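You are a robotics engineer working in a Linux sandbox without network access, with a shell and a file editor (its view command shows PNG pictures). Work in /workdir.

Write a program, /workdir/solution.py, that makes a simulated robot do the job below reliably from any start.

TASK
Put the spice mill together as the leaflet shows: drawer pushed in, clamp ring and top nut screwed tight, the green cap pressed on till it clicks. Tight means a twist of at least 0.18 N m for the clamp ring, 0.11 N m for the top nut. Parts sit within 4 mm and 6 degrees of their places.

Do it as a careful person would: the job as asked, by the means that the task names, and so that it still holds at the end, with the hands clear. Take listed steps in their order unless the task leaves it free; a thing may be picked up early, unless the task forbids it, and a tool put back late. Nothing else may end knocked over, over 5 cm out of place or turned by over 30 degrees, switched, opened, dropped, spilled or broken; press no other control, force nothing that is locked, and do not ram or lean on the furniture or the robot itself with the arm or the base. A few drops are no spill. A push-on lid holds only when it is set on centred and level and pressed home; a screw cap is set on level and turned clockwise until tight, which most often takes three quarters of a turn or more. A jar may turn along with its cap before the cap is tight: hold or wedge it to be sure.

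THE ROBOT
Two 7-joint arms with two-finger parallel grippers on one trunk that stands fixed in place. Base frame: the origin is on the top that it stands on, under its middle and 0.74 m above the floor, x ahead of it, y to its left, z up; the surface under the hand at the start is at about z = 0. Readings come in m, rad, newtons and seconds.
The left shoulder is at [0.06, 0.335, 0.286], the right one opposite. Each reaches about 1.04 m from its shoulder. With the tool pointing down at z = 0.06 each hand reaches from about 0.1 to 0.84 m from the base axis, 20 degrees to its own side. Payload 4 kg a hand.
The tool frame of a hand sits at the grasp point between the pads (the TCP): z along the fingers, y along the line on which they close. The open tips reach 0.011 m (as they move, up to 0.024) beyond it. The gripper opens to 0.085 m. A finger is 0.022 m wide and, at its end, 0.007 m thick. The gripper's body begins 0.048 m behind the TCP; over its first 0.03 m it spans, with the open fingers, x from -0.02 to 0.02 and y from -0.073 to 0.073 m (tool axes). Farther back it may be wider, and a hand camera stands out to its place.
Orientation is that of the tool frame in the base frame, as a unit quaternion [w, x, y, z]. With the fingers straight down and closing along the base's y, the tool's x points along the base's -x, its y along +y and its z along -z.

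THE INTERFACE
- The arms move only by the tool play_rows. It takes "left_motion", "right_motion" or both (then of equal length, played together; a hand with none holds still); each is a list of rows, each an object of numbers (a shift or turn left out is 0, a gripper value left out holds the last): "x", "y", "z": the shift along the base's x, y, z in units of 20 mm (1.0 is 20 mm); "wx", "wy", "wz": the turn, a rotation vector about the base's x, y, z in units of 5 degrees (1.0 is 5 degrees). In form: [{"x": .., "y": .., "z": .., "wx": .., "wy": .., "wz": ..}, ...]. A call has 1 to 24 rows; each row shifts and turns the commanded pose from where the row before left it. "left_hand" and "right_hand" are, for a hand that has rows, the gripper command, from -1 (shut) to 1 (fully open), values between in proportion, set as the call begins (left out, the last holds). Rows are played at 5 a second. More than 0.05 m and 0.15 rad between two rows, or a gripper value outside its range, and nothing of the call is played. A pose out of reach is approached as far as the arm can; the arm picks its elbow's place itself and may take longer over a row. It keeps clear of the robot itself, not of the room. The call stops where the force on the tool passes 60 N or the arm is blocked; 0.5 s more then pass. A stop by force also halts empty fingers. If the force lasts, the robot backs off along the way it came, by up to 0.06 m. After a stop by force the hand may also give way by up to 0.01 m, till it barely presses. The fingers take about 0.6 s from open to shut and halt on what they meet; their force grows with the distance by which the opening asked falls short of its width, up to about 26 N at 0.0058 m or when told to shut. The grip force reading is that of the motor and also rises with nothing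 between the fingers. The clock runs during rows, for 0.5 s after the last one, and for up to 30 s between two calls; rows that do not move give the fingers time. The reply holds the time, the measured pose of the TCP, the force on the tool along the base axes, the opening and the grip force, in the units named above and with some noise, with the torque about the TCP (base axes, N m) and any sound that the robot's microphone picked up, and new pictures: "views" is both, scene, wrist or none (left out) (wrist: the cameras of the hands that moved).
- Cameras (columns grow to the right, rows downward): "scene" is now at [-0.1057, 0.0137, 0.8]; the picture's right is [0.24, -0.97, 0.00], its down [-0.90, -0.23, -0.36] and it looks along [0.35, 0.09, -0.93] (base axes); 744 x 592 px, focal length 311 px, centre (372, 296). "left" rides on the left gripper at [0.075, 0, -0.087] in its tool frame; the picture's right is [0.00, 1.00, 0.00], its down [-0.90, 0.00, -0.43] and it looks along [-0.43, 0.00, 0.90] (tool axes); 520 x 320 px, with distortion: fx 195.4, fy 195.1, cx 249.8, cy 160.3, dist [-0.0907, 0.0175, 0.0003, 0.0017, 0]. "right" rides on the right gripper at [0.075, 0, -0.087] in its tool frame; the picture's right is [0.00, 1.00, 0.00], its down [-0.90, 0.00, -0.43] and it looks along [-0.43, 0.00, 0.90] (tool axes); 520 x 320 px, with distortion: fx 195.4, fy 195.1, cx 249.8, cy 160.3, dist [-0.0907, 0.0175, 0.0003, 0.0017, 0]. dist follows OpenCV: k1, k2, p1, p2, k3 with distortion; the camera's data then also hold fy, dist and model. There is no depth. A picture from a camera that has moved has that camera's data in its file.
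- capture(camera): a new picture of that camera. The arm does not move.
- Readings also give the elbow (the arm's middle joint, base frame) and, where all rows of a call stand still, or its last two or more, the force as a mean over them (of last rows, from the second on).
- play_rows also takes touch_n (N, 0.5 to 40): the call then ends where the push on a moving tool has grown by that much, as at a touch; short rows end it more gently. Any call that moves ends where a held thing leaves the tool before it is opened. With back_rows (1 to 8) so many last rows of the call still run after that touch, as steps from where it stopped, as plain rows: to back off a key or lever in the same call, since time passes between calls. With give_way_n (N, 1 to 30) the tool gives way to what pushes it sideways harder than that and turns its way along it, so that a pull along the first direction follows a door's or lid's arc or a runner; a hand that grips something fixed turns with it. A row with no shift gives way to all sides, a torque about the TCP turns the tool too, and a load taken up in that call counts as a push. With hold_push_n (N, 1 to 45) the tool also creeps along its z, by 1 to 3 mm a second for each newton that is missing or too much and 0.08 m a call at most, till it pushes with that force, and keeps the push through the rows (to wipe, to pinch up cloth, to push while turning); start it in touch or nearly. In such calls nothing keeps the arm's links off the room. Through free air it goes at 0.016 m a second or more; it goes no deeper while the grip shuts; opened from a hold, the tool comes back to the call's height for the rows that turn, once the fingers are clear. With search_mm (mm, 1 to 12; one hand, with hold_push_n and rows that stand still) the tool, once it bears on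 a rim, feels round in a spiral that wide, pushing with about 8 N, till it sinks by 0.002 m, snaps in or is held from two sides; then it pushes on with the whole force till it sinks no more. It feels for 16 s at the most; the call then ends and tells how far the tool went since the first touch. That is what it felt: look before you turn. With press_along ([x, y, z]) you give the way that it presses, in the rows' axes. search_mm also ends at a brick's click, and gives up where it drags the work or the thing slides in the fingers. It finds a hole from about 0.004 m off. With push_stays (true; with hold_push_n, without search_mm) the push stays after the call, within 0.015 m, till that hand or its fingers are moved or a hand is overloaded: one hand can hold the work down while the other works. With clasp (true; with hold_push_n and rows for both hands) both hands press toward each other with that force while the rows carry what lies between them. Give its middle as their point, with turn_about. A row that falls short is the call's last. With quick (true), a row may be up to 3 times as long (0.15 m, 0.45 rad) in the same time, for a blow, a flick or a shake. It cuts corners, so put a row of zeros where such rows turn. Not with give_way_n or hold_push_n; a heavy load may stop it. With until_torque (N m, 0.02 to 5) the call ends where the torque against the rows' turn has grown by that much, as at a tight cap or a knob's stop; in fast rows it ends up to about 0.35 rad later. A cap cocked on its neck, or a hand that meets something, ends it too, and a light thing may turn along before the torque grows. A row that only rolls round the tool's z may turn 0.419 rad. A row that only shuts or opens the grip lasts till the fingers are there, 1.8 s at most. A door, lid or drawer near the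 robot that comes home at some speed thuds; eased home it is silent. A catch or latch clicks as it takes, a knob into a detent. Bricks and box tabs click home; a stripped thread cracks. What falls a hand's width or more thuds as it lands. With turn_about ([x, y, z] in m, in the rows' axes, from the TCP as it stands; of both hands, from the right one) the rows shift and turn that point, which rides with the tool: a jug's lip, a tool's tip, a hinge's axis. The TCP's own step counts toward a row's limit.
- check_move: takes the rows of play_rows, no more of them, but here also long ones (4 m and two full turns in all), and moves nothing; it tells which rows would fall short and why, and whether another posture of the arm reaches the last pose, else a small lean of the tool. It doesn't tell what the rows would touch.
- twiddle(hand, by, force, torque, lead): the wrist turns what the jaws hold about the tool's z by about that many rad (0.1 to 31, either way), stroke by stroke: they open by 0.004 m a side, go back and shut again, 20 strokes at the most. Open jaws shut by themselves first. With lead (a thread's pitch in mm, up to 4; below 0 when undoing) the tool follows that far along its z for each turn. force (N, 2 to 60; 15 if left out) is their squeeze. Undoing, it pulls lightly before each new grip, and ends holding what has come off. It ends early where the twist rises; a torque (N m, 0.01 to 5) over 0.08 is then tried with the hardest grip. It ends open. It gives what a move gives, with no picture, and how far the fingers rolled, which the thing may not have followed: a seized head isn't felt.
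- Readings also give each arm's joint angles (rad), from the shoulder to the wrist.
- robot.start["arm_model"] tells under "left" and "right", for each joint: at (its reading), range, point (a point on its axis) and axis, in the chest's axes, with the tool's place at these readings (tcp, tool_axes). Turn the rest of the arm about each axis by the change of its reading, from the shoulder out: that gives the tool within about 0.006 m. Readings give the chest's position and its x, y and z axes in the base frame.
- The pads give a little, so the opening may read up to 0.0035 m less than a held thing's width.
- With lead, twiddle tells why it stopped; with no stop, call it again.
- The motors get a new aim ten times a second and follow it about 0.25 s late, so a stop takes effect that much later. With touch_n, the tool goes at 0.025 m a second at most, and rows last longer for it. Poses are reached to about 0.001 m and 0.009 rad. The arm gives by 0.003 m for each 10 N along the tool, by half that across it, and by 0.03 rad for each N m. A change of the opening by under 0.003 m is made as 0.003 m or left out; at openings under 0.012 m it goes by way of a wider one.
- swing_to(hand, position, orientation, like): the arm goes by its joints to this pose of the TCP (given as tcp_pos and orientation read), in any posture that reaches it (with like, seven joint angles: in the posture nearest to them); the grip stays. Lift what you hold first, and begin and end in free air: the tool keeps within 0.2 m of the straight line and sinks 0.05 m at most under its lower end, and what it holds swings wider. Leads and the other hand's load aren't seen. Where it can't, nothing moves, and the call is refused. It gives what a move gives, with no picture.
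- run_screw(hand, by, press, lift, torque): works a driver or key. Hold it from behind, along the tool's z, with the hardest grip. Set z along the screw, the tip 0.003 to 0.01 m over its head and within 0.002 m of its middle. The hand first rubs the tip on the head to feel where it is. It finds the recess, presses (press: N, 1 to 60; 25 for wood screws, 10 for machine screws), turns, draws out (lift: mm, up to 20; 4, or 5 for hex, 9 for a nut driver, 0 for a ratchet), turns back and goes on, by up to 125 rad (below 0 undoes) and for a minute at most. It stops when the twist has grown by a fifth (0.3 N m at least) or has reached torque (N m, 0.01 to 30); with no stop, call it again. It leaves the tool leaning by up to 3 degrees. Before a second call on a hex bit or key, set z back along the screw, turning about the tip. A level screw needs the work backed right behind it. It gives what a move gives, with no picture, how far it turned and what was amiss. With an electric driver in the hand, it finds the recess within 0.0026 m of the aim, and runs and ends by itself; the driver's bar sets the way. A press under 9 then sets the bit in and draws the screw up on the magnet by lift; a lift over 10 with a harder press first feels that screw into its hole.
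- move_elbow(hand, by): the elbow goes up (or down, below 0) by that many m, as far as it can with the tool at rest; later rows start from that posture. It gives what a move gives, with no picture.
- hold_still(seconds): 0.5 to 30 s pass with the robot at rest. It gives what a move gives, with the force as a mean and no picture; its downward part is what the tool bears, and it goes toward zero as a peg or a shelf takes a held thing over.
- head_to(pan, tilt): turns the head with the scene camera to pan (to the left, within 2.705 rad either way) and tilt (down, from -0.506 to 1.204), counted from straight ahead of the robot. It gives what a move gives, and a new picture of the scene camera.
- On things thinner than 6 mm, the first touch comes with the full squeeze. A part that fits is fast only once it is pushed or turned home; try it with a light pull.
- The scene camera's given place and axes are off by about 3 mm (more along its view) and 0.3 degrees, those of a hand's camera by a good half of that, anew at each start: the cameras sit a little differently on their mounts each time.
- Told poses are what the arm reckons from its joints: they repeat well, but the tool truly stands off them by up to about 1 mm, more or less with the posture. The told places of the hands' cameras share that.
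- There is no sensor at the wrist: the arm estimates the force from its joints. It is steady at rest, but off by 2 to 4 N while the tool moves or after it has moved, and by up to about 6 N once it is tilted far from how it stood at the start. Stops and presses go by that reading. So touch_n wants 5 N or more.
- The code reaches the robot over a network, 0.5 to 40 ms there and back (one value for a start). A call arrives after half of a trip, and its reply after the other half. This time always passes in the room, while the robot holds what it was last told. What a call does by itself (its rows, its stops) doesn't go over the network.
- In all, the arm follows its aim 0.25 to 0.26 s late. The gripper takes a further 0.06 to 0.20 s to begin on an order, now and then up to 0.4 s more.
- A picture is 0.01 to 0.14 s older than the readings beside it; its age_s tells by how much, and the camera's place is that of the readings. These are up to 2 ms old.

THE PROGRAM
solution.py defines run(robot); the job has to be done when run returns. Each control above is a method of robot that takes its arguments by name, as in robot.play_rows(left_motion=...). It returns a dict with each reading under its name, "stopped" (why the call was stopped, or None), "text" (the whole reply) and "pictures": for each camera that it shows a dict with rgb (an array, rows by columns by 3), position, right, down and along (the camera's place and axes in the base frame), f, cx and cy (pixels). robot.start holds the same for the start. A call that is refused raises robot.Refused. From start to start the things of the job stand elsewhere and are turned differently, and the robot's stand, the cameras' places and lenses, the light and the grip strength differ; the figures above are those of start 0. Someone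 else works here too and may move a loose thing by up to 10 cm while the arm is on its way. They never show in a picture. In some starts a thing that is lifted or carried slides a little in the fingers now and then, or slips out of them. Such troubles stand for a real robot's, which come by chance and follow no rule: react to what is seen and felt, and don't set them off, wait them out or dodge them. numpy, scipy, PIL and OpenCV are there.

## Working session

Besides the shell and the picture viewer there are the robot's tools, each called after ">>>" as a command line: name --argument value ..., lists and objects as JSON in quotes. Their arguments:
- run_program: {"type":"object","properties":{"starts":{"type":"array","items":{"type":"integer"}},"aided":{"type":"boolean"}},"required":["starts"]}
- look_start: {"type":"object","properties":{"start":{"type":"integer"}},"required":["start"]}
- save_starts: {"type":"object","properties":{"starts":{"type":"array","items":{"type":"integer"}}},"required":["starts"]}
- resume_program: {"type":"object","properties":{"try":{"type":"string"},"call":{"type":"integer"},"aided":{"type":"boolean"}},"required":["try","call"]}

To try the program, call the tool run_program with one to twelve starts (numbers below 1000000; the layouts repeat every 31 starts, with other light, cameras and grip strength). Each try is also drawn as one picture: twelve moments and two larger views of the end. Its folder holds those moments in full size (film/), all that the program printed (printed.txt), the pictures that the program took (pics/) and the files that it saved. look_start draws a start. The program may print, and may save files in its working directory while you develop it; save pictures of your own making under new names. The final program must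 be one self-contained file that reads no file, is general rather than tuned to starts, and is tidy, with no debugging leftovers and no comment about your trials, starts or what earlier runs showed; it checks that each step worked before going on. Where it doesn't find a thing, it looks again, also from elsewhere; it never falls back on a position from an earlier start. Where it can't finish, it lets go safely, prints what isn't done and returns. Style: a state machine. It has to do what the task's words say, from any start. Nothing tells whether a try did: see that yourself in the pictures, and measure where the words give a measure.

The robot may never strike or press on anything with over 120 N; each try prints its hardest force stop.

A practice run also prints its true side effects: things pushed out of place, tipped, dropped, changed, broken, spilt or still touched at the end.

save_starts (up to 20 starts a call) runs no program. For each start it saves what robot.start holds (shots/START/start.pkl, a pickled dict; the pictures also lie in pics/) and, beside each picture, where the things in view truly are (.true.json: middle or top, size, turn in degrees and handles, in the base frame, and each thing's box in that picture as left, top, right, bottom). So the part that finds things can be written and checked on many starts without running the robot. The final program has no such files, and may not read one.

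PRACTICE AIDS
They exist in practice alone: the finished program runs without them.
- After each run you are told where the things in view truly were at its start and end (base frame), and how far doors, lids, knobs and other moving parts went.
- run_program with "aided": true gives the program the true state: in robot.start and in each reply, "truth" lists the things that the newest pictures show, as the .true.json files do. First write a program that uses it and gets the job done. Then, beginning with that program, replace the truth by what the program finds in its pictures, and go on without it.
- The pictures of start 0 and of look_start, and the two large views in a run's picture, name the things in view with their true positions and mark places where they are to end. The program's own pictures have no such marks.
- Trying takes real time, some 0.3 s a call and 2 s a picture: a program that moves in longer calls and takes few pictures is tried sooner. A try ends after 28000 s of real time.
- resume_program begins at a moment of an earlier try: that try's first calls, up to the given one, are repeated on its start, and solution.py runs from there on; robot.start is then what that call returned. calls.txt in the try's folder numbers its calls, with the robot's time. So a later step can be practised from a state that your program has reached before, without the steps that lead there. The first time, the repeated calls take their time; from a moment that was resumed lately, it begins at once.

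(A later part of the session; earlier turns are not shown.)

```bash
cd /workdir && cat src/f_*.py
```

```text
# ----------------------------------------------------------------------------
# What stands where, and planning grasps and ways between it
# ----------------------------------------------------------------------------

POST = Shape(Lathe([(0, 0), (62, 0), (62, 420), (0, 420)]))
POST_CORE = Shape(Lathe([(0, 0), (48, 0), (48, 300), (0, 300)]))
MILL_ROOM = Shape(Lathe([(0, -20), (105, -20), (105, 60), (0, 60)]))
DRAWER_ROOM = Shape(Block((-62, 62), (-205, -60), (-20, 60)))
CRUISE, SPARE = 0.075, 0.014
DRAWER_OUT, DRAWER_LEFT = 0.112, 0.03
PITCHES = range(-165, 181, 15)


class Mishap(Exception):
    """A step did not go as it should."""


class World:
    """The board, the leaflet and the parts, as last seen."""

    def __init__(self, rig):
        self.rig = rig
        self.parts = {part.name: part for part in mill_parts()}
        self.box = self.parts['box']
        self.in_holder = self.parts['spindle']
        self.board = Pose()
        self.clutter = None
        self.reserved = []
        self.fixtures = {'post': (POST, Pose())}
        for hand in rig.hands:
            self.fixtures[hand.name + ' arm'] = (POST, Pose(level(hand.shoulder)))

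    def fitted(self):
        return [part for part in self.parts.values() if part.fitted]

    def note(self, part, pose, before=None):
        """Records where a loose part lies; of poses that look alike, the upright one or that nearest to `before`."""
        if part is self.box and before:
            pose = pose @ Pose(R=about(EZ, 90 * round(wrap(before.yaw - pose.yaw) / 90)))
        if part.reversible and pose.tilt > 90:
            pose = pose.turned(about(pose.R[:, 0], 180), pose(part.shape.middle))
        part.pose = pose
        if part is self.in_holder:
            self.fixtures['holder'] = (HOLDER, pose)

    def move_mill(self, pose):
        """Records a new pose of the box, with all that is on it."""
        change = pose @ self.box.pose.inv
        for part in self.fitted():
            part.pose = change @ part.pose
        self.box.pose = pose

    def turn_crank(self, degrees):
        """Records a turn of the crank, with the knob and the cap on it."""
        hub = self.parts['crank'].pose.p
        for part in self.fitted():
            if part.name == 'crank' or part.seat[0]:
                part.pose = part.pose.turned(about(EZ, degrees), hub)

    def mill_top(self):
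        return max([BOARD_TOP] + [part.pose(part.shape.points)[:, 2].max() for part in self.fitted()])

    def seat(self, part):
        """A part's place on the mill; over the lid it goes by the lid's bore or the crank's pin as they were seen."""
        seat = self.box.pose @ Pose(np.array(part.seat) * MM)
        lid, crank = self.parts['lid'], self.parts['crank']
        if part.seat[0] and crank.fitted:
            seat.p[:2] = crank.pose(PIN)[:2]
        elif part.seat[2] > lid.seat[2] and lid.fitted:
            seat.p[:2] = lid.pose.p[:2]
        return seat

    def inside_board(self, points):
        """How far these points lie inside the board's outline."""
        return (BOARD.high[:2] - np.abs(self.board.inv(points)[..., :2])).min(-1)

    def outward(self, point):
        """The way out over the board's nearest edge."""
        local = self.board.inv(point)[:2]
        axis = np.argmin(BOARD.high[:2] - np.abs(local))
        return self.board.R[:, axis] * np.sign(local[axis])

    def ground(self, points, margin=0.0):
        return np.where(self.inside_board(points) > -margin, BOARD_TOP, 0.0)

    def standing(self, without=()):
        held = [hand.load.part for hand in self.rig.hands if hand.load]
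        return [(part.shape, part.pose) for part in self.parts.values()
                if part.pose and part not in without and part not in held]

    def obstacles(self, hand=None, without=()):
        things = self.standing(without) + list(self.fixtures.values()) + [(self.clutter, Pose())] * bool(self.clutter)
        if hand:
            other = self.rig.other(hand)
            things.append((gripper(other.opening), other.pose))
        return things

    def silhouettes(self, without=None):
        """The points of each known thing that cannot be the one looked for."""
        fixtures = [thing for name, thing in self.fixtures.items() if name != 'holder' or without is not self.in_holder]
        return [pose((POST_CORE if shape is POST else shape).points) for shape, pose in self.standing([without]) + fixtures]

    def room(self, shape, pose, things, most=0.02):
        """The gap between a shape and the nearest of these things, as far as it is under `most`."""
        return min([most] + [gap_between(shape, pose, *thing, most) for thing in things])

    def headroom(self, shape, pose):
        points = pose(shape.points)
        return float((points[:, 2] - self.ground(points, 2 * MM)).min())

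    def way_room(self, hand, way, opening, alone=False):
        """The least gap round a hand and its load on a way; `alone` leaves the other hand out."""
        things = self.obstacles(None if alone else hand)
        bodies = [(gripper(opening), Pose())] + ([(hand.load.part.shape, hand.load.hold)] if hand.load else [])
        return min(min(self.room(shape, tool @ hold, things), self.headroom(shape, tool @ hold))
                   for tool in way for shape, hold in bodies)

    def route(self, hand, goal, opening):
        """The lowest way to the goal that keeps clear of everything, or None."""
        start = hand.aim
        bodies = [(gripper(opening), Pose())] + ([(hand.load.part.shape, hand.load.hold)] if hand.load else [])
        at_ends = self.way_room(hand, [start, goal], opening)
        wanted = min(0.015, 0.7 * at_ends, at_ends - MM)
        floor = max(start.p[2], goal.p[2]) if length(goal.p - start.p) < 0.1 else max(
            tool.p[2] + CRUISE - (tool @ hold)(shape.points)[:, 2].min()
            for tool in (start, goal) for shape, hold in bodies)
        ways = []
        for height in [min(floor, start.p[2], goal.p[2])] * (length(goal.p - start.p) < 0.1) + [
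                floor + 0.04 * k for k in range(10)]:
            up, over = (tool.shifted(EZ * max(0.0, height - tool.p[2])) for tool in (start, goal))
            way = hand.across(up, over)
            if up.p[2] > start.p[2] + MM:
                way = hand.straight(start, up) + [up] + way
            if over.p[2] > goal.p[2] + MM:
                way = way + [over] + hand.straight(over, goal)
            halves = [Pose((a.p + b.p) / 2, b.R) for a, b in zip([start] + way, way)]
            if self.way_room(hand, way + halves, opening) >= wanted:
                ways.append((max(hand.strain(tool, roll=False) for tool in way), len(ways), way))
                if ways[-1][0] < 1:
                    break
        return min(ways)[2] if ways else None

    def free_spots(self, part, count):
        """Flat places within easy reach of both hands where there is most room around a part."""
        spots = np.array([self.board([x, y, 0]) for x in np.arange(-0.26, 0.13, 0.02)
                          for y in np.arange(-0.4, 0.41, 0.02)])
        spots[:, 2] = self.ground(spots)
        spread = np.linalg.norm(level(part.shape.points - part.shape.middle), axis=1).max()
        spots = spots[np.abs(self.inside_board(spots)) > spread + 0.01]
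        room = np.full(len(spots), 0.07 + spread)
        for shape, pose in self.obstacles(without=[part]) + self.reserved:
            outline = pose(shape.points[::3])[:, :2]
            room = np.minimum(room, np.linalg.norm(spots[:, None, :2] - outline, axis=2).min(1))
            room[shape.distance(pose.inv(spots + 5 * MM * EZ)) < 0] = 0
        awkward = np.array([sum(max(0, hand.strain(Pose(spot + 0.02 * EZ, frame(-EZ, EX)), roll=False) - 0.5)
                                for hand in self.rig.hands) for spot in spots])
        spots, room, awkward = (values[room > spread + 6 * MM] for values in (spots, room, awkward))
        merit = room - 0.02 * np.minimum(awkward, 3) + 2 * spots[:, 2] - 0.03 * np.linalg.norm(spots - part.middle, axis=1)
        chosen = []
        for spot in spots[np.argsort(-merit)]:
            if len(chosen) < count and all(length(spot - other) > 0.05 for other in chosen):
                chosen.append(spot)
        return chosen


@dataclass(eq=False)
class Grasp:
    """A way to hold a part: `hold` is the part's pose in the tool's frame."""
    part: Part
    handle: Handle
    hand: Hand
    hold: Pose
    pitch: float
    opening: float = WIDEST

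    @property
    def width(self):
        return self.handle.width * MM

    @property
    def held(self):
        """Whether the fingers stand as far apart as the handle is wide."""
        return max(1.5 * MM, self.width - 4 * MM) < self.hand.opening < self.width + 2.5 * MM

    def tool(self, pose):
        """The tool's pose when the part has this one."""
        return pose @ self.hold.inv


def tool_axes(part, handle, pitches):
    """Orientations of the tool, in the part's frame, that close across a handle."""
    first = bearing(part.pose.R.T @ np.cross(EZ, part.pose.z)) if part.pose.tilt > 3 else 0
    for side in first + np.arange(0, 360, 15) if handle.wall is None else (handle.wall, handle.wall + 180):
        closing = heading(side)
        for pitch in pitches:
            z = about(closing, pitch) @ -EZ
            R = np.column_stack([np.cross(closing, z), closing, z])
            if abs((part.pose.R @ closing)[2]) < 0.45 and angle(part.pose.R @ z, -EZ) < 68:
                yield R, pitch


def holds(handle, R, pitch):
    """Poses of the part in a tool so turned, the firmest first."""
    tip = tip_reach(handle.width * MM)
    if pitch == 0:
        return [Pose(handle.point(handle.low + rise) - R[:, 2] * tip, R).inv for rise in (0, 1.5, 3)]
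    line = np.array([handle.point(h) for h in np.linspace(handle.low - 1, handle.high, 12)])
    options = []
    for height, depth, aside in itertools.product(np.linspace(handle.low + 2, handle.high - 2, 4),
                                                  (2, 4, 7), (0, -4, 4, -7, 7)):
        hold = Pose(handle.point(height) - R @ [aside * MM, 0, tip - depth * MM], R).inv
        inside = hold(line)
        cover = np.clip(np.minimum(11 * MM - np.abs(inside[:, 0]), tip - inside[:, 2]), 0, 3 * MM).mean()
        options.append((-cover + 0.01 * MM * abs(aside), len(options), hold))
    return [hold for cover, _, hold in sorted(options) if cover < -1.2 * MM]


class Planner:
    """Chooses the hand and the grasp for taking a part from where it is to one of several poses."""

    APPROACH = 0.045

    def __init__(self, world):
        self.world = world

    def ease(self, hand, tool):
        """The cost of reaching for this pose; infinite where the arm cannot."""
        strain = max(hand.strain(tool), hand.strain(tool.shifted(-self.APPROACH * tool.z)))
        return strain + length(level(tool.p - hand.shoulder)) if strain < 1 else np.inf

    def pads_clear(self, grasp, pose):
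        tip, half = tip_reach(grasp.width), grasp.width / 2
        corners = grasp.tool(pose)(list(itertools.product(
            (-0.011, 0.011), (-half - 0.01, -half, half, half + 0.01), (tip, tip - 0.03))))
        return (corners[:, 2] - self.world.ground(corners, 2 * MM)).min() > 0.6 * MM

    def room(self, grasp, pose):
        """The least gap round the open hand on its way in to a part with this pose."""
        world, tool, shape = self.world, grasp.tool(pose), gripper(grasp.opening)
        if world.headroom(shape, tool) < 0 or gap_between(shape, tool, grasp.part.shape, pose, MM) < 0:
            return -1.0
        things = world.obstacles(without=[grasp.part])
        return min(world.room(shape, tool.shifted(-back * tool.z), things) for back in (0, 0.02, self.APPROACH))

    def options(self, part, handles, pitches, hands):
        found = []
        for handle in handles:
            for R, pitch in tool_axes(part, handle, pitches):
                poses = holds(handle, R, pitch)
                for hand in hands if poses else ():
                    tool = part.pose @ poses[0].inv
                    cost = self.ease(hand, tool) + angle(tool.z, -EZ) / 60 + 0.2 * hand.resting
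                    if np.isfinite(cost):
                        found.append((cost, [Grasp(part, handle, hand, hold, pitch) for hold in poses]))
        return sorted(found, key=by_cost)

    def choose(self, part, handles, pitches, goals=None, hands=None, dislike=None):
        """The best grasp and where it takes the part; `goals(grasp)` lists the poses that would do."""
        best = (np.inf, None, None)
        for cost, grasps in self.options(part, handles, pitches, hands or self.world.rig.hands):
            if cost >= best[0]:
                break
            cost += dislike(grasps[0]) if dislike else 0
            grasps = [grasp for grasp in grasps if self.pads_clear(grasp, part.pose)]
            if cost >= best[0] or not grasps:
                continue
            cost += self.crowding(grasps[0], part.pose)
            if goals is None:
                best = min(best, (cost, grasps[0], None), key=by_cost)
                continue
            ends = [(cost + extra + self.ease(grasps[0].hand, grasps[0].tool(goal)), goal)
                    for extra, goal in goals(grasps[0])] if cost < best[0] else []
            for total, goal in sorted(ends, key=by_cost)[:6]:
                grasp = next((grasp for grasp in grasps if self.pads_clear(grasp, goal)), None)
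                if grasp and total < best[0]:
                    grasp.opening = grasps[0].opening
                    total += self.tightness(self.room(grasp, goal)) + (
                        0 if grasp is grasps[0] else self.tightness(self.room(grasp, part.pose)))
                    best = min(best, (total, grasp, goal), key=by_cost)
        return best[1:]

    def crowding(self, grasp, pose):
        """Sets how wide the hand opens for a grasp, and gives the cost of the things around it."""
        costs = []
        for spare, cost in ((SPARE, 0), (SPARE / 2, 0.4)):
            grasp.opening = min(WIDEST, grasp.width + spare)
            costs.append((cost + self.tightness(self.room(grasp, pose)), grasp.opening))
            if costs[-1][0] < 0.4:
                break
        cost, grasp.opening = min(costs)
        return cost

    @staticmethod
    def tightness(room):
        return np.inf if room < 1.5 * MM else 2 * max(0.0, 1 - room / 0.012) ** 2

    def easiest(self, grasp, goals):
        """Of these poses with their costs, the best one for setting down what is held."""
        shape, things = gripper(grasp.opening), self.world.obstacles()
        best = (np.inf, None)
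        for cost, goal in sorted(((cost + self.ease(grasp.hand, grasp.tool(goal)), goal) for cost, goal in goals), key=by_cost):
            if cost < best[0]:
                tool = grasp.tool(goal)
                room = min(self.world.room(shape, tool, things, 0.008), self.world.headroom(shape, tool) + 0.008)
                best = min(best, (cost + (0.008 - room) / MM, goal), key=by_cost)
        return best[1]

    def stagings(self, part):
        """For any grasp, poses of a part on free spots: upright, or else on its side."""
        shape, box, tilt = part.shape, self.world.box, part.pose.tilt
        spots = self.world.free_spots(part, 5)

        def goals(grasp):
            stances = [(0, np.eye(3))] if tilt < 115 else []
            if tilt > 60:
                stances.append((3 * len(stances), about(grasp.hold.R[1], -90 * np.sign(grasp.pitch))))
            found = []
            for cost, R in stances:
                lean = angle(R @ grasp.hold.R[2], -EZ)
                foot = level(R @ shape.middle) + EZ * (shape.points @ R[2]).min()
                for (rank, spot), yaw in itertools.product(enumerate(spots), range(0, 360, 30) if lean < 68 else ()):
                    askew = abs(wrap(yaw - box.pose.yaw)) / 90 if part.name == 'drawer' else 0
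                    found.append((cost + lean / 60 + 0.1 * rank + askew, Pose(spot, about(EZ, yaw)) @ Pose(-foot, R)))
            return found

        return goals

    def site(self):
        """Where to build the mill, and the parts that have to be cleared from there."""
        world, box = self.world, self.world.box
        drawer = world.parts['drawer']
        sites = [(0.6, Pose(world.board([x, y, BOARD_TOP]), about(EZ, yaw)))
                 for x in np.arange(-0.07, 0.071, 0.02) for y in np.arange(-0.34, 0.341, 0.02)
                 for yaw in range(0, 360, 15) if abs(world.board([x, y, 0])[1]) < 0.16]
        if box.pose.tilt < 1 and world.inside_board(box.pose(BOX.solids[0].corners)).min() > -0.01:
            sites.append((0, box.pose))
        loose = [part for part in world.parts.values() if part is not box and part.pose]
        outlines = [(part, part.pose(part.shape.points[::4])) for part in loose]
        outlines += [(None, pose(shape.points[::4])) for shape, pose in world.obstacles(without=world.parts.values())]
        outlines = [(part, points[points[:, 2] < 0.15]) for part, points in outlines]
        ranked = []
        for cost, site in sites:
            cost += 3 * length(level(site.p) - [0.32, 0, 0]) + length(site.p - box.pose.p)
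            blockers = []
            for part, points in outlines:
                local = level(site.inv(points))
                gap = np.hypot(local[:, 0], local[:, 1]).min() - MILL_ROOM.high[0]
                if part is not drawer:
                    gap = min(gap, DRAWER_ROOM.distance(local).min())
                cost += 0.3 * np.clip(1 - gap / 0.04, 0, 1)
                if gap < 0:
                    cost += np.inf if part is None else 1
                    blockers.append(part)
            ranked.append((cost, len(ranked), site, blockers))
        for cost, _, site, blockers in sorted(ranked):
            if np.isfinite(cost) and self.workable(site):
                return site, blockers
        raise Mishap('there is no place to build the mill')

    def workable(self, site):
        """Whether both hands can work over a box standing here, and the left or right one at its drawer."""
        hands, drawer = self.world.rig.hands, self.world.parts['drawer']
        if any(hand.strain(Pose(site(height * EZ), frame(-EZ, EX)), roll=False) > 0.4
               for hand in hands for height in (0.08, 0.3)):
            return False
        front = drawer.handles[0].point(10) + np.array(drawer.seat) * MM
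        hand = min(hands, key=lambda hand: length(hand.shoulder - drawer.middle))
        tools = [[site @ Pose(front - out * EY, frame(-EZ, side * EX)) for out in (DRAWER_OUT, 0)] for side in (1, -1)]
        return all(hand.strain(tool, roll=False) < 0.6 for tool in tools[0]) and all(
            self.world.room(gripper(0.02), pair[0], self.world.fixtures.values()) > 0.015 for pair in tools)

    def spin(self, grasp):
        """The turn of a round part on its seat that leaves the hand at ease, its camera toward the mill's axis."""
        seat = self.world.seat(grasp.part)
        inward = level(self.world.box.pose.p - seat.p)

        def cost(R):
            tool = grasp.tool(Pose(seat.p, R))
            facing = angle(tool.R[:, 0], inward) / 90 if grasp.part.seat[0] else 0
            return grasp.hand.strain(tool) + abs(grasp.hand.roll(tool)) / 150 + facing

        return min((about(EZ, a) for a in range(0, 360, 15)), key=cost)

    def drawer_push(self, out):
        """The hand and the pose in which its shut fingers stand before the drawer's knob, that far out."""
        tools = [self.world.box.pose @ Pose([0, -0.094 - out, 0.022 + tip_reach(0)], frame(-EZ, side * EX))
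                 for side in (1, -1)]
        return min(itertools.product(self.world.rig.hands, tools), key=lambda option: self.ease(*option))

    def crank_way(self, degrees):
        """The hand and the poses in which its fingers, either side of the knob, lead the crank round so far."""
        world, knob = self.world, self.world.parts['knob']
        crank, handle = world.parts['crank'], knob.handles[0]
        hub = world.seat(crank).p
        height = world.seat(knob).p[2] - hub[2] + handle.low * MM + tip_reach(handle.width * MM)
        yaws = crank.pose.yaw + np.linspace(0, degrees, int(abs(degrees) / 5) + 2)
        ways = [[Pose(hub, about(EZ, yaw)) @ Pose(PIN + height * EZ, frame(-EZ, side * EX)) for yaw in yaws]
                for side in (1, -1)]
        cost, hand, way = min(((max(self.ease(hand, tool) for tool in way), hand, way)
                               for hand in world.rig.hands for way in ways), key=by_cost)
        return (hand, way) if np.isfinite(cost) or abs(degrees) < 20 else self.crank_way(degrees / 2)

    def crank_stops(self):
        """Poses, with their costs, in which shut fingers stand in the crank's way."""
        crank = self.world.parts['crank']
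        axis = self.world.seat(crank).p + 7 * MM * EZ
        for ahead in range(35, 326, 15):
            side = crank.pose.yaw - ahead
            for cost, R in slanting(side + 180):
                yield cost + ahead / 1000, Pose(axis + PIN[0] * heading(side) - (tip_reach(0) - 10 * MM) * R[:, 2], R)

    def box_stops(self):
        """Poses, with their costs, in which shut fingers stand by a corner of the box, where it would swing out."""
        tips = np.array(list(itertools.product((-0.011, 0.011), (-0.007, 0.007), [tip_reach(0)])))
        for quarter in range(4):
            side = self.world.box.pose @ Pose(R=about(EZ, 90 * quarter))
            for cost, R in slanting(bearing(side.R[:, 1])):
                ahead = tips @ R.T @ side.R[:, 1]
                yield cost, Pose(side([0.044, -0.062, 0.058]) - R @ tips[ahead > ahead.max() - MM].mean(0), R)

    def over(self, hand, part):
        """The tool's pose with the fingers round a part on its seat."""
        handle = part.handles[0]
        p = self.world.seat(part)(handle.point(handle.low)) + tip_reach(handle.width * MM) * EZ
        return Pose(p, hand.unrolled(p, -EZ))

    def stop(self, hand, part):
        """Where a hand can keep the mill from turning along while the other one screws this part down, or None."""
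        world, shape = self.world, gripper(0)
        stops = self.crank_stops() if world.parts['crank'].fitted else self.box_stops()
        things = world.obstacles(without=[world.box, world.parts['drawer']])
        mill = [(BOX, world.box.pose), (DRAWER, world.parts['drawer'].pose)]
        other = world.rig.other(hand)
        turning = self.over(other, part)
        things.append((rolling_gripper(part.handles[0].width * MM + SPARE), turning))
        best = (np.inf, None)
        for cost, tool in sorted(((cost + self.ease(hand, tool), tool) for cost, tool in stops), key=by_cost):
            if cost < best[0] and hand.side * (tool.p - WRIST_TO_TCP * tool.z - turning.p)[1] > 0.03 and (
                    np.linalg.norm(hand.links(tool)[:, None] - other.links(turning), axis=2).min() > 0.15):
                way = [tool, tool.shifted(-self.APPROACH * tool.z)]
                room = min(min(world.room(shape, pose, things, 0.012), world.headroom(shape, pose)) for pose in way)
                if room > 5 * MM and world.room(shape, tool, mill, MM) > 0:
                    best = min(best, (cost + self.tightness(room), tool), key=by_cost)
        return best[1]


def slanting(course):
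    """Orientations of the tool, with their costs, that point about this way (degrees) and somewhat down."""
    for slope, skew, roll in itertools.product(range(10, 56, 9), (0, 25, -25, 50, -50), range(-135, 181, 45)):
        z = heading(course + skew) * np.cos(np.radians(slope)) - EZ * np.sin(np.radians(slope))
        yield abs(skew) / 100 + abs(roll) / 300, frame(z, EZ) @ about(EZ, roll)
```

```bash
cd /workdir && cat src/g_*.py src/h_*.py
```

```text
# ----------------------------------------------------------------------------
# Finding things in pictures
# ----------------------------------------------------------------------------

LEAFLET_LEAN = 28.7
FAINT, CLEAR, PLAIN = 0.14, 0.23, 0.4
PART_SEEN, MILL_SEEN = 0.3, 0.42


def find_board(view):
    poses = [Pose([0.33, 0, 0], about(EZ, yaw)) for yaw in np.arange(-6, 6.1, 1.0)]
    return find_shape(BOARD, view, poses, grid(5, 120, 300, 0), freedom((10, 10, 0.1), (0.01, 0.01, 1)))


def find_leaflet(view, board):
    pose = board @ Pose([BOARD.high[0], 0, 0], about(EY, LEAFLET_LEAN))
    return find_shape(LEAFLET, view, [pose], grid(4, 40, 320, 0), freedom((10, 10, 3), (0.3, 2, 2)))


def board_white(views, board):
    """The board's colour as one camera shows it."""
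    spots = board(grid(10, 120, 400, 0) + BOARD_TOP * EZ)
    samples = np.vstack([view.lookup(view.rgb, uv)[view.shows(uv)] for view in views for uv in [view.pixels(spots)]])
    return np.median(samples[samples.min(1) >= np.median(samples.min(1))], axis=0)


def floor_cells(centre, reach, step):
    xs, ys = (np.arange(-r, r, step) for r in reach)
    return np.stack(np.meshgrid(xs, ys, 0.0, indexing='ij'), -1)[:, :, 0] + level(centre)


def find_clutter(world, views):
    """Large things beside the board that do not look like the table, as one low shape."""
    step = 6
    cells = floor_cells(world.board.p, (0.2, 0.72), step * MM)
    beside = world.inside_board(cells) < -0.004
    odd, seen = np.zeros((2, *beside.shape))
    others = world.silhouettes()
    for view in views:
        uv = view.pixels(cells + 0.01 * EZ)
        shown = view.masked(others).shows(uv) & beside & (unit(view.camera.p - cells)[..., 2] > 0.55)
        tone = np.log(view.lookup(view.rgb, uv) + 8)
        chroma = tone[..., :2] - tone[..., 1:]
        odd += shown & (np.linalg.norm(chroma - np.median(chroma[shown], axis=0), axis=2) > 0.12)
        seen += shown
    solid = ndimage.binary_fill_holes(ndimage.binary_closing(odd > 0.6 * seen, iterations=1))
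    solid = ndimage.binary_opening(solid, ndimage.iterate_structure(ndimage.generate_binary_structure(2, 1), 4))
    blocks = []
    for row, line in zip(cells[::2] / MM, solid[::2]):
        for run, in ndimage.find_objects(ndimage.label(line)[0]):
            blocks.append(Block(row[0, 0] + [-step, step], row[[run.start, run.stop - 1], 1] + [-step, step], (0, 30)))
    return Shape(*blocks) if blocks else None


class Search:
    """The search for one loose part in some pictures, however it lies."""

    CELL = 3 * MM

    def __init__(self, world, part, views):
        self.world, self.part = world, part
        others = world.silhouettes(without=part)
        self.views = [view.masked(others) for view in views]
        self.shape, self.colour = part.shape, part.colour
        if part is world.in_holder:
            self.shape, self.colour = SPINDLE_IN_HOLDER, None
        self.size = self.shape.high - self.shape.low
        self.foot = np.ptp(self.shape.points[self.shape.points[:, 2] < 12 * MM * (not part.round) + MM], axis=0).max()
        rim = world.board(BOARD.creases(MM)[0])
        heaps = [block.corners for block in world.clutter.solids] if world.clutter else []
        self.telling = {view: view.likeness(self.colour) * (view.clear & ~view.covered(heaps))
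                        * (1 - view.nearness(view.pixels(rim))) for view in self.views}

    def likely_spots(self, centre, reach, count):
        """Places near the centre where edges of the part's colour run all ways, the likeliest first."""
        cells = floor_cells(centre, reach, self.CELL)
        slender = self.shape is SPINDLE_IN_HOLDER
        heights = np.array([0.15, 0.7, 0.95]) * self.size[2] if slender else [0.6 * self.size[2]]
        spread = (0.15 if slender else 0.3) * max(self.size[:2]) / self.CELL
        merit = 1.0
        for height in heights:
            total, weight = 0.0, 0.3
            for view in self.views:
                edges = view.directions * self.telling[view][..., None]
                edges = np.dstack([edges, np.linalg.norm(edges, axis=2)]).astype(np.float32)
                uv = view.pixels(cells + (BOARD_TOP / 2 + height) * EZ)
                seen = view.shows(uv) * np.clip((unit(view.camera.p - cells)[..., 2] - 0.45) / 0.3, 0, 1)
                edges = cv2.GaussianBlur(view.sample(cv2.GaussianBlur(edges, (0, 0), 1), uv), (0, 0), spread)
                total = total + seen * (edges[..., 2] - (0 if slender else 0.8) * np.linalg.norm(edges[..., :2], axis=2))
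                weight = weight + seen
            merit = merit * cv2.GaussianBlur(total / weight, (0, 0), 1) ** (1 / len(heights))
        peaks = (merit == ndimage.maximum_filter(merit, int(3 * spread) | 1)) & (merit > 0.2 * merit.max())
        return cells[peaks][np.argsort(-merit[peaks])[:count]]

    def resting(self, R, spot, ground):
        return Pose(level(spot - R @ self.shape.middle) + EZ * (ground - (self.shape.points @ R[2]).min()), R)

    def rests(self, spot, tumbled):
        """Poses in which the part may lie with its middle over a spot: flat, on the board's edge, or tumbled."""
        world, part = self.world, self.part
        period = 90 if part is world.box else 360
        count = round(period / min(20.0, np.degrees(7 * MM / self.shape.radius)))
        turns = [about(EZ, period * k / count) for k in range(count)]
        grounds = {world.ground(spot, side * (4 * MM + self.foot / 4)).item() for side in (-1, 1)}
        if tumbled:
            return [self.resting(R @ about(EX, tilt), spot, ground) for tilt in part.tumbles for ground in grounds
                    for R in (turns[:1] if part.round and tilt == 180 else turns)]
        upright = turns[:1] if part.round else turns
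        poses = [self.resting(R, spot, ground) for R in upright for ground in grounds]
        if -self.shape.radius < world.inside_board(spot) < self.shape.radius / 2:
            steepest = min(40.0, np.degrees(2 * BOARD_TOP / self.foot))
            poses += [self.resting(about(np.cross(EZ, world.outward(spot)), share * steepest) @ R, spot, 0.0)
                      for R in upright for share in ((0.5, 0.75, 1) if part.round else (0.6,))]
        return poses

    def settle(self, guess, views):
        """Fits the part from a guess; one that is all but flat on the ground is fitted as flat."""
        least = min(12.0, np.degrees(0.4 * BOARD_TOP / self.foot))
        pose = guess
        if self.shape is SPINDLE_IN_HOLDER:
            least = 2.0
            pose = fit_shape(self.shape, guess, views, freedom((5, 5, 0.3), (5, 5, 0.1)), (6, 4, 3, 2, 1.2, 0.8)).pose
        elif abs(wrap(guess.tilt, 180)) > least:
            by_edge = abs(self.world.inside_board(guess(self.shape.middle))) < self.shape.radius
            prior = freedom(3, 8) if by_edge else freedom((3, 3, 1), (2, 2, 12))
            pose = fit_shape(self.shape, guess, views, prior).pose
        if abs(wrap(pose.tilt, 180)) > least:
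            return pose
        R = swung(pose.z, EZ * np.sign(pose.z[2])) @ pose.R
        middle = pose(self.shape.middle)
        flat = self.resting(R, middle, self.world.ground(middle, 0.15 * self.foot).item())
        return fit_shape(self.shape, flat, views, freedom((4, 4, 0.3), (0.05, 0.05, 0.1 if self.part.round else 4))).pose

    def plausibility(self, pose):
        """Parts mostly stand flat or lean from the board to the table; they neither hover nor sink in."""
        points = pose(self.shape.points)
        sunk = np.minimum(BOARD_TOP - points[:, 2], self.world.inside_board(points)).max()
        astray = max(0.0, sunk - 2 * MM, self.world.headroom(self.shape, pose) - 2 * MM)
        propped = 1 < pose.tilt < 45 and points[:, 2].min() > 4 * MM and self.shape is not SPINDLE_IN_HOLDER
        return (1 if pose.tilt < 1 else 0.6 if propped else 0.95) / (1 + (astray / (4 * MM)) ** 2)

    def right_way_up(self, pose, view):
        """For a part with one open end: whether the end in sight has the dark hole that it should, from 0.5 to 1."""
        facing = unit(view.camera.p - pose.p) @ pose.z
        if self.shape not in (NUT, CAP) or abs(facing) < 0.4:
            return 1.0
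        height = self.size[2] * (facing > 0) * EZ
        middle, rim = (np.log(view.lookup(view.rgb, view.pixels(pose(
            [height + radius * heading(a) for a in range(0, 360, 30)]))).mean(1) + 8) for radius in (MM, 5.5 * MM))
        hole = np.clip((np.median(rim) - np.quantile(middle, 0.25) - 0.2) / 0.3, 0, 1)
        return 1 - 0.5 * abs(hole - (facing < 0))

    def sight(self, view, pose):
        """The share of the part that is in a picture and not behind anything."""
        points = pose(self.shape.points[::3])
        return view.shows(view.pixels(points)).mean()

    def quality(self, pose, views):
        """How well a pose fits: the part's edges have to be in the pictures, and the pictures' edges on the part."""
        shown, wanted, explained, present = 0.0, 1e-9, 0.0, 1e-9
        for view in views:
            points, tangents = view.edges(self.shape, pose, 1.2)
            if len(points) < 8:
                continue
            uv, normals = view.normals(pose(points), tangents @ pose.R.T)
            body = np.zeros(view.clear.shape, np.uint8)
            cv2.fillConvexPoly(body, cv2.convexHull(np.round(uv).astype(np.int32)), 1)
            weight = 1 - 0.6 * view.lookup(cv2.erode(body, np.ones((3, 3), np.uint8)), uv)
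            agreement = view.agreement(uv, normals) * view.lookup(view.likeness(self.colour), uv)
            shown += weight @ agreement * self.right_way_up(pose, view)
            wanted += weight.sum() + 8
            region = cv2.dilate(body, np.ones((9, 9), np.uint8)) > 0
            strength = (view.directions[region] ** 2).sum(1) * self.telling[view][region]
            explained += strength @ view.nearness(uv)[region]
            present += strength.sum()
        whole = max(self.sight(view, pose) for view in views)
        return max(shown, 0) / wanted * explained / present * min(1, whole + 0.1) ** 1.5 * self.plausibility(pose)

    def fit_near(self, spot, tumbled, again=2):
        """The best fit of the part near a spot."""
        shape = self.shape
        upright = self.resting(np.eye(3), spot, BOARD_TOP / 2)
        sight = [self.sight(view, upright) ** 3 / length(view.camera.p - spot) ** 2 for view in self.views]
        views = [self.views[k] for k in np.argsort(sight)[::-1][:3] if sight[k] >= 0.3 * max(sight)]
        poses = self.rests(spot, tumbled)
        broad = (2 * shape.radius if tumbled else length(self.size[:2])) / MM
        reach = max(4 + broad / 4, 0.4 * broad - 8)
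        shifts = grid(np.clip(broad / 30, 1.5, 3.5), reach, reach, 0)
        scores = np.array([sweep(shape, views[:2], pose, shifts, self.colour) for pose in poses])
        fits = [self.settle(poses[k].shifted(shifts[np.argmax(scores[k])]), views) for k in np.argsort(-scores.max(1))[:6]]
        best = max((Fit(pose, self.quality(pose, views)) for pose in fits), key=lambda fit: fit.support)
        middle = level(best.pose(shape.middle))
        if again and length(middle - spot) > 0.12 * broad * MM:
            return max(best, self.fit_near(middle, tumbled, again - 1), key=lambda fit: fit.support)
        return best

    def best(self, spots):
        """The best fit of the part near any of these spots."""
        best = Fit(None)
        small = self.shape.radius < 0.035
        for tumbled in (False, True)[:1 + (bool(self.part.tumbles) and self.shape is self.part.shape)]:
            for spot in spots:
                if small or best.support < (FAINT if tumbled else CLEAR):
                    fit = self.fit_near(level(spot), tumbled)
                    best = max(best, fit, key=lambda fit: fit.support)
        return best

    def anywhere(self, centre, reach):
        return self.best(self.likely_spots(centre, reach, 6))


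def plate_signs(view, pose):
    """For each quarter turn of a box so posed, how clearly the brass plate of its front shows; None if out of sight."""
    tone = np.log(view.rgb + 8)
    signs = []
    for quarter in range(4):
        side = pose @ Pose(R=about(EZ, 90 * quarter))
        strips = [side(grid(1, 6, 0, 2) * [2, 1, 1] + np.array([x, -60, 59]) * MM) for x in (0, -38, 38)]
        if unit(view.camera.p - strips[0][0]) @ -side.R[:, 1] < 0.35 or not all(
                (view.shows(view.pixels(strip)) & view.unscreened(strip)).mean() > 0.8 for strip in strips):
            signs.append(None)
            continue
        brass = [np.median(view.lookup(tone, view.pixels(strip)) @ [-1, 2, -1]) for strip in strips]
        signs.append(brass[0] - max(brass[1:]))
    return signs


# ----------------------------------------------------------------------------
# Moving the hands
# ----------------------------------------------------------------------------


def expect_no_stop(stopped):
    if stopped:
        raise Mishap(stopped)


class Mover:
    """Takes the hands from place to place."""

    def __init__(self, robot):
        self.rig = Rig(robot)
        self.world = World(self.rig)
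        self.planner = Planner(self.world)

    def park(self, hand):
        if not hand.resting:
            self.travel(hand, hand.rest, alone=False)

    def travel(self, hand, goal, opening=None, alone=True):
        """Takes a hand to the goal by a free way, with the other one parked unless it is needed where it is."""
        if alone:
            self.park(self.rig.other(hand))
        if opening is not None and opening < hand.opening - 0.01:
            expect_no_stop(self.rig.grip(hand, opening))
        way = self.world.route(hand, goal, max(hand.opening, opening or 0))
        if way is None:
            raise Mishap('there is no free way for the %s hand' % hand.name)
        stopped = self.rig.play({hand: way}, {hand: opening})
        roomy = self.world.way_room(hand, [hand.pose, goal], hand.opening) >= 0.02
        if not (roomy and stopped == OUT_OF_REACH and length(goal.p - hand.pose.p) < 0.06):
            expect_no_stop(stopped)
        if roomy and ((abs(hand.joints[2]) > 0.5 and goal is not hand.rest) or not hand.sure):
            expect_no_stop(self.rig.swing(hand, goal))
        if length(hand.pose.p - goal.p) > 4 * MM:
            expect_no_stop(self.rig.grip(hand, opening))
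        if length(hand.pose.p - goal.p) > 4 * MM or length(turn_between(hand.pose.R, goal.R)) > 0.04:
            hand.aim, hand.sure = hand.pose, False
            raise Mishap('the %s hand fell short of its goal' % hand.name)

    def slide(self, hand, goal, opening=None, stride=0.015):
        expect_no_stop(self.rig.move(hand, goal, opening, stride))

    def advance(self, hand, goal, force=10, stride=0.005):
        """Goes straight to the goal or till something is touched; gives how far short it ended."""
        way = unit(goal.p - hand.aim.p)
        expect_no_stop(self.rig.touch(hand, goal, force, stride))
        return float((goal.p - hand.pose.p) @ way)

    def back_off(self, hand, opening, distance=Planner.APPROACH):
        """Opens the fingers and draws them back along themselves."""
        expect_no_stop(self.rig.grip(hand, opening))
        self.slide(hand, hand.aim.shifted(-distance * hand.aim.z))
```

```bash
cd /workdir && cat src/i_*.py src/k_*.py
```

```text
# ----------------------------------------------------------------------------
# Looking for things
# ----------------------------------------------------------------------------

SEARCH_ORDER = ('box', 'hopper', 'lid', 'drawer', 'crank', 'thrust washer', 'cap', 'clamp ring', 'top nut', 'spindle',
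                'burr ring', 'lock collar', 'knob')
LEANS = [-EZ] + [about(heading(a), 25) @ -EZ for a in range(0, 360, 45)]
SCANS = ((0.32, 0.0), (0.34, 0.05), (0.32, -0.04))


class Scout(Mover):
    """Keeps the world up to date with the cameras."""

    def __init__(self, robot):
        super().__init__(robot)
        self.scans = itertools.cycle(SCANS)

    def look(self, hand, subject=None):
        return self.screened(self.rig.look(hand), subject)

    def screened(self, view, subject):
        """Tells a picture which things may stand in front of its subject."""
        view.screens = self.world.standing(without=[subject]) + [
            (hand.load.part.shape, hand.pose @ hand.load.hold)
            for hand in self.rig.hands if hand.load and hand.load.part is not subject]
        return view

    def look_at(self, subject, point=None, radius=None, wanted=EZ, unlike=None):
        """A picture of a ball round a point (by default the subject), from near the wanted side."""
        point = subject.middle if point is None else point
        hands = [hand for hand in self.rig.hands if hand.load] or self.rig.hands
        hand, tool = self.viewpoint(hands, subject, point, radius or subject.shape.radius, wanted, unlike)
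        self.travel(hand, tool)
        return self.look(hand, subject)

    def viewpoint(self, hands, subject, point, radius, wanted, unlike):
        """The hand and its pose for a close look that is out of its own shadow and, if given, `unlike` another."""
        world = self.world
        distance = max(0.175, 0.1 + 1.6 * radius)
        slant = 25 if subject is world.in_holder else 0
        options = []
        for hand, z in itertools.product(hands, LEANS):
            unrolled = hand.unrolled(point - 0.1 * z, z)
            for roll, aside in itertools.product(range(-90, 91, 30), (0, -0.45, 0.45)):
                R = unrolled @ about(EZ, roll)
                sight = R @ [radius - 0.12 * distance, -aside * distance, -distance]
                tool = Pose(point + sight - R @ MOUNT.p, R)
                strain = hand.strain(tool)
                if strain < 0.85 and (unlike is None or angle(sight, unlike.camera.p - point) > 23):
                    cost = (strain + length(level(point - hand.shoulder)) + abs(angle(sight, wanted) - slant) / 40
                            + angle(z, -EZ) / 80 + abs(aside) / 2 + length(turn_between(hand.aim.R, R)) / 8
                            + 0.5 * hand.resting)
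                    options.append((cost, len(options), hand, tool))
        things = world.obstacles(without=[subject] + world.fitted() * subject.fitted)
        outline = point + radius * np.array([0.8 * heading(a) for a in range(0, 360, 30)] + [0 * EZ])
        best = (np.inf, None, None)
        for cost, _, hand, tool in sorted(options):
            if cost < best[0] and world.way_room(hand, [tool], WIDEST, alone=True) >= 0.02:
                eye = tool(MOUNT.p)
                behind = eye + (outline - eye) * (eye[2] - world.ground(point)) / (eye[2] - point[2])
                cost += 3 * np.any([shape.hides(pose.inv(behind), pose.inv(eye)) for shape, pose in things], axis=0).mean()
                best = min(best, (cost, hand, tool), key=by_cost)
        if best[1] is None:
            raise Mishap('no camera gets a view of the ' + subject.name)
        return best[1:]

    # ---- the whole table ----

    def find_room(self):
        """Finds the board and the leaflet behind it with the head's camera."""
        for pan in (0, 25, -25):
            view = self.rig.overview(pan)
            board = find_board(view)
            leaflet = find_leaflet(view, board.pose)
            if min(board.support, leaflet.support) > 0.3:
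                self.world.board = board.pose
                self.world.fixtures['leaflet'] = (LEAFLET, leaflet.pose)
                return
        raise Mishap('the board and the leaflet are not to be seen')

    def scan(self):
        """Pictures of the board and its surroundings from above, each time from other places."""
        world, views = self.world, []
        ahead, offset = next(self.scans)
        for hand in self.rig.hands:
            own = []
            for out in np.linspace(0.465, 0.025, 5) + offset:
                tool = Pose([ahead, world.board.p[1] + hand.side * out, 0.2], frame(-EZ, -hand.side * EY))
                while world.way_room(hand, [tool], WIDEST, alone=True) < 0.02:
                    tool = tool.shifted(0.03 * EZ)
                self.travel(hand, tool, WIDEST)
                own.append(self.rig.look(hand))
            hand.white = board_white(own, world.board)
            for view in own:
                view.white = hand.white
            views += own
        return views

    def survey(self, least=FAINT):
        """Finds all loose parts anew; scans a second time if one is missing."""
        world, views = self.world, []
        if world.box.fitted:
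            self.find_mill()
        for _ in range(2):
            views += self.scan()
            if not world.box.fitted:
                prior = freedom((10, 10, 0.1), (0.01, 0.01, 1))
                world.board = fit_shape(BOARD, world.board, views, prior, (8, 5, 3, 2, 1.2)).pose
            loose = {world.parts[name]: world.parts[name].pose for name in SEARCH_ORDER if not world.parts[name].fitted}
            for part in loose:
                part.pose = None
            for part, before in loose.items():
                fit = Search(world, part, views).anywhere(world.board.p, (0.27, 0.53))
                if fit.support >= (FAINT if before else least):
                    world.note(part, fit.pose, before)
                if part is world.box and world.clutter is None:
                    world.clutter = find_clutter(world, views)
            if all(part.pose for part in loose):
                return

    # ---- single things ----

    def fit_closely(self, part):
        """Fits a loose part to a close picture, and to a second one unless it is plain and flat.

        A part that was missed before is looked at from a new side.
        """
        world = self.world
        views = [self.look_at(part, wanted=EZ + 0.5 * bool(part.misses) * heading(130 * part.misses))]
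        fit = Search(world, part, views).best([part.middle])
        may_lean = abs(world.inside_board(part.middle)) < part.shape.radius or part is world.in_holder
        if fit.support < FAINT or (fit.support >= PLAIN and not may_lean and max(fit.pose.tilt, part.pose.tilt) <= 1):
            return fit
        world.note(part, fit.pose, part.pose)
        slant = level(part.pose.z) * np.sign(part.pose.z @ (level(world.rig.middle) - part.middle))
        views.append(self.look_at(part, wanted=EZ + 0.8 * slant, unlike=views[0]))
        return Search(world, part, views).best([part.middle])

    def inspect(self, part):
        """Finds from close by how a loose part lies; where it is gone, looks round for it."""
        world = self.world
        if part.pose is None:
            raise Mishap('the %s is not to be seen' % part.name)
        for _ in range(3):
            fit = self.fit_closely(part)
            if fit.support < CLEAR:
                around = Search(world, part, [self.look_at(part, radius=0.13)]).anywhere(part.middle, (0.14, 0.14))
                if around.support > max(FAINT, fit.support) and length(around.pose(part.shape.middle) - part.middle) > 0.01:
                    world.note(part, around.pose, part.pose)
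                    continue
                fit = around if fit.support < FAINT else fit
            if fit.support < FAINT:
                break
            world.note(part, fit.pose, part.pose)
            return
        part.pose, part.misses = None, part.misses + 1
        raise Mishap('the %s is not where it was seen' % part.name)

    def find_front(self):
        """Turns the box's frame so that its front is the side with the brass plate."""
        box = self.world.box
        sides = [box.pose @ Pose(R=about(EZ, 90 * quarter)) for quarter in range(4)]
        signs = [[] for _ in sides]
        for side, seen in sorted(zip(sides, signs), key=lambda pair: -pair[0].R[0, 1]):
            if not seen and max(itertools.chain([0], *signs)) < 0.12:
                view = self.look_at(box, side([0, -0.06, 0.05]), 0.05, wanted=EZ - side.R[:, 1])
                pose = fit_shape(BOX, box.pose, [view], freedom(2, 0.5)).pose
                for found, sign in zip(signs, plate_signs(view, pose)):
                    found += [] if sign is None else [sign]
        box.pose = sides[np.argmax([max(found, default=0.06) for found in signs])]

    def calibrate(self, hand):
        """Finds where the hand's camera truly sits, from views of the box with the wrist rolled."""
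        box = self.world.box
        above = box.pose([0, 0, 0.15])
        rows, found = [], []
        for roll in (-110, 0, 110):
            self.travel(hand, Pose(above, hand.unrolled(above, -EZ) @ about(EZ, roll)), WIDEST)
            view = self.look(hand, box)
            fit = fit_shape(BOX, box.pose, [view], freedom(10, (0.2, 0.2, 5)), (6, 4, 3, 2, 1.2, 0.8))
            if fit.support < MILL_SEEN:
                raise Mishap('the box is not where it was put')
            rows.append(np.hstack([np.eye(3)[:, :2], -view.tool.R]))
            found.append(fit.pose.p - BOARD_TOP * EZ)
        rows, found = np.vstack(rows), np.concatenate(found)
        solution = np.linalg.lstsq(rows, found, rcond=None)[0]
        if np.abs(rows @ solution - found).max() > 1.2 * MM:
            raise Mishap('the views of the box do not agree')
        hand.mount = hand.mount.shifted(solution[2:])
        box.pose = Pose([*solution[:2], BOARD_TOP], about(EZ, fit.pose.yaw))

    def see_mill(self, view):
        """Finds the box with all that is on it in a picture, near its last place or else farther off."""
        world, box = self.world, self.world.box
        before = box.pose

        def near(step, reach, degrees):
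            poses = [box.pose @ Pose(R=about(EZ, a)) for a in np.arange(-degrees, degrees + 1, step)]
            fit = find_shape(BOX, self.screened(view, box), poses, grid(step, reach, reach, 0),
                             freedom((5, 5, 0.3), (0.1, 0.1, 3)))
            world.move_mill(fit.pose)
            return fit.support >= MILL_SEEN and fit.samples >= 40

        if near(2, 16, 6):
            return True
        world.move_mill(before)
        near(4, 112, 44)
        if near(2, 8, 4):
            return True
        world.move_mill(before)
        return False

    def find_mill(self):
        box, view = self.world.box, None
        for radius in (0.1, 0.16, 0.16):
            view = self.look_at(box, box.pose(0.1 * EZ), radius, unlike=view)
            if self.see_mill(view):
                return view
        raise Mishap('the mill is not to be seen')

    def see_fitted(self, view, part, poses, shifts, prior, shape=None):
        """Finds a part on the mill, or another shape in its stead, among these poses and shifts."""
        fit = find_shape(shape or part.shape, self.screened(view, part), poses, shifts, prior,
                         colour=None if shape else part.tint)
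        seen = fit.support >= PART_SEEN and fit.samples >= 15
        if seen:
            part.pose = fit.pose
        return seen

    def see_crank(self, view):
        """Finds which way the crank points; the knob and the cap, once on, go along with it."""
        world, crank = self.world, self.world.parts['crank']
        riders = [part for part in world.fitted() if part.seat[0]]
        for part in riders:
            part.pose = None
        shape = CRANK_WITH_KNOB if riders else CRANK
        poses = [Pose(world.seat(crank).p, about(EZ, a)) for a in range(0, 360, 2)]
        seen = self.see_fitted(view, crank, poses, grid(1.5, 3, 3, 0), freedom((2, 2, 0.3), (0.7, 0.7, 3)), shape)
        for part in riders:
            part.pose = world.seat(part)
        return seen

    def see_seated(self, view, part):
        """Whether a picture shows a part on its seat."""
        if part.name == 'crank':
            return self.see_crank(view)
        if part.name == 'drawer':
            seat = self.world.seat(part)
            shifts = (grid(1, 0, 20, 0) - 0.018 * EY) @ seat.R.T
            return self.see_fitted(view, part, [seat], shifts, freedom((1.5, 3, 1), (0.5, 0.5, 1.5), seat.R))
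        return self.see_fitted(view, part, [part.pose], grid(1.5, 1.5, 1.5, 0), freedom((2, 2, 0.3), 0.2))


# ----------------------------------------------------------------------------
# The job
# ----------------------------------------------------------------------------

MOST_MISHAPS_IN_A_STATE, MOST_MISHAPS = 5, 14


class State(Enum):
    SURVEY = 'find the parts'
    BOX = 'stand the box ready'
    DRAWER = 'put the drawer in'
    PUSH_DRAWER = 'push the drawer home'
    BURR_RING = 'put the burr ring in'
    CLAMP_RING = 'set the clamp ring on'
    TIGHTEN_CLAMP_RING = 'screw the clamp ring tight'
    SPINDLE = 'put the spindle in'
    HOPPER = 'put the hopper on'
    LID = 'put the lid on'
    THRUST_WASHER = 'put the thrust washer on'
    CRANK = 'put the crank on'
    LOCK_COLLAR = 'put the lock collar on'
    TOP_NUT = 'set the top nut on'
    TIGHTEN_TOP_NUT = 'screw the top nut tight'
    KNOB = 'put the knob on'
    CAP = 'press the cap on'
    TURN_CRANK = 'turn the crank to its place'
    CHECK = 'check the finished mill'
    RECOVER = 'recover'
    DONE = 'done'
    FAILED = 'failed'


class Job(Fitter):
    """The state machine. A state that meets a mishap leads to RECOVER, which goes back to the first open step."""

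    def __init__(self, robot):
        super().__init__(robot)
        self.errors = (Mishap, robot.Refused)
        self.steps = {
            State.SURVEY: self.find_everything,
            State.BOX: self.place_box,
            State.DRAWER: self.insert_drawer,
            State.PUSH_DRAWER: self.push_drawer,
            State.BURR_RING: lambda: self.fit(self.part_of(State.BURR_RING), entry=16, rest=8),
            State.CLAMP_RING: lambda: self.put_on(self.part_of(State.CLAMP_RING), entry=12, rest=THREAD_TRAVEL),
            State.TIGHTEN_CLAMP_RING: lambda: self.tighten(self.part_of(State.CLAMP_RING), lead=2, torque=0.28),
            State.SPINDLE: lambda: self.fit(self.part_of(State.SPINDLE), entry=36, slack=6),
            State.HOPPER: lambda: self.fit(self.part_of(State.HOPPER), entry=105),
            State.LID: lambda: self.fit(self.part_of(State.LID), entry=60),
            State.THRUST_WASHER: lambda: self.fit(self.part_of(State.THRUST_WASHER), entry=36, slack=5),
            State.CRANK: lambda: self.fit(self.part_of(State.CRANK), entry=27, slack=7, twist=32),
            State.LOCK_COLLAR: lambda: self.fit(self.part_of(State.LOCK_COLLAR), entry=16, slack=8),
            State.TOP_NUT: lambda: self.put_on(self.part_of(State.TOP_NUT), entry=12, rest=THREAD_TRAVEL),
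            State.TIGHTEN_TOP_NUT: lambda: self.tighten(self.part_of(State.TOP_NUT), lead=1, torque=0.17),
            State.KNOB: lambda: self.fit(self.part_of(State.KNOB), entry=36, slack=20),
            State.CAP: lambda: self.press_on(self.part_of(State.CAP), entry=10),
            State.TURN_CRANK: self.turn_crank,
            State.CHECK: self.check,
        }
        self.open = list(self.steps)
        self.mishaps = dict.fromkeys(State, 0)

    def part_of(self, state):
        """The part that a state puts on, if any."""
        return self.world.parts.get(state.name.lower().replace('_', ' '))

    def find_everything(self):
        for hand in self.rig.hands:
            self.park(hand)
        self.find_room()
        self.survey()

    def check(self):
        if self.drawer_gap() > 3.5 * MM:
            self.doubts.append('the drawer has not stayed shut')
        self.withdraw()

    def recover(self):
        """Frees the hands, reopens the steps of parts that are not on the mill, and finds the loose parts again."""
        self.withdraw()
        undone = [state for state in self.steps if self.part_of(state) and not self.part_of(state).fitted]
        self.open = [state for state in self.steps if state in self.open or state in undone]
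        if State.SURVEY not in self.open:
            self.survey()

    def next_state(self, state):
        """Does what a state asks for and gives the state that follows."""
        try:
            if state is State.RECOVER:
                self.recover()
            else:
                self.steps[state]()
                self.open.remove(state)
            return self.open[0] if self.open else State.DONE
        except self.errors as error:
            print('Mishap (%s): %s' % (state.value, error))
            self.mishaps[state] += 1
            spent = self.mishaps[state] >= MOST_MISHAPS_IN_A_STATE or sum(self.mishaps.values()) >= MOST_MISHAPS
            return State.FAILED if spent else State.RECOVER

    def give_up(self):
        try:
            self.withdraw()
        except self.errors as error:
            print('The hands could not be cleared: %s' % error)
        print('Not done: ' + '; '.join(state.value for state in self.open))

    def run(self):
        state = State.SURVEY
        while state not in (State.DONE, State.FAILED):
            state = self.next_state(state)
        if state is State.FAILED:
            self.give_up()
        else:
            print('The mill is put together.')
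        for doubt in self.doubts:
            print('Unsure: ' + doubt)


def run(robot):
    Job(robot).run()
```

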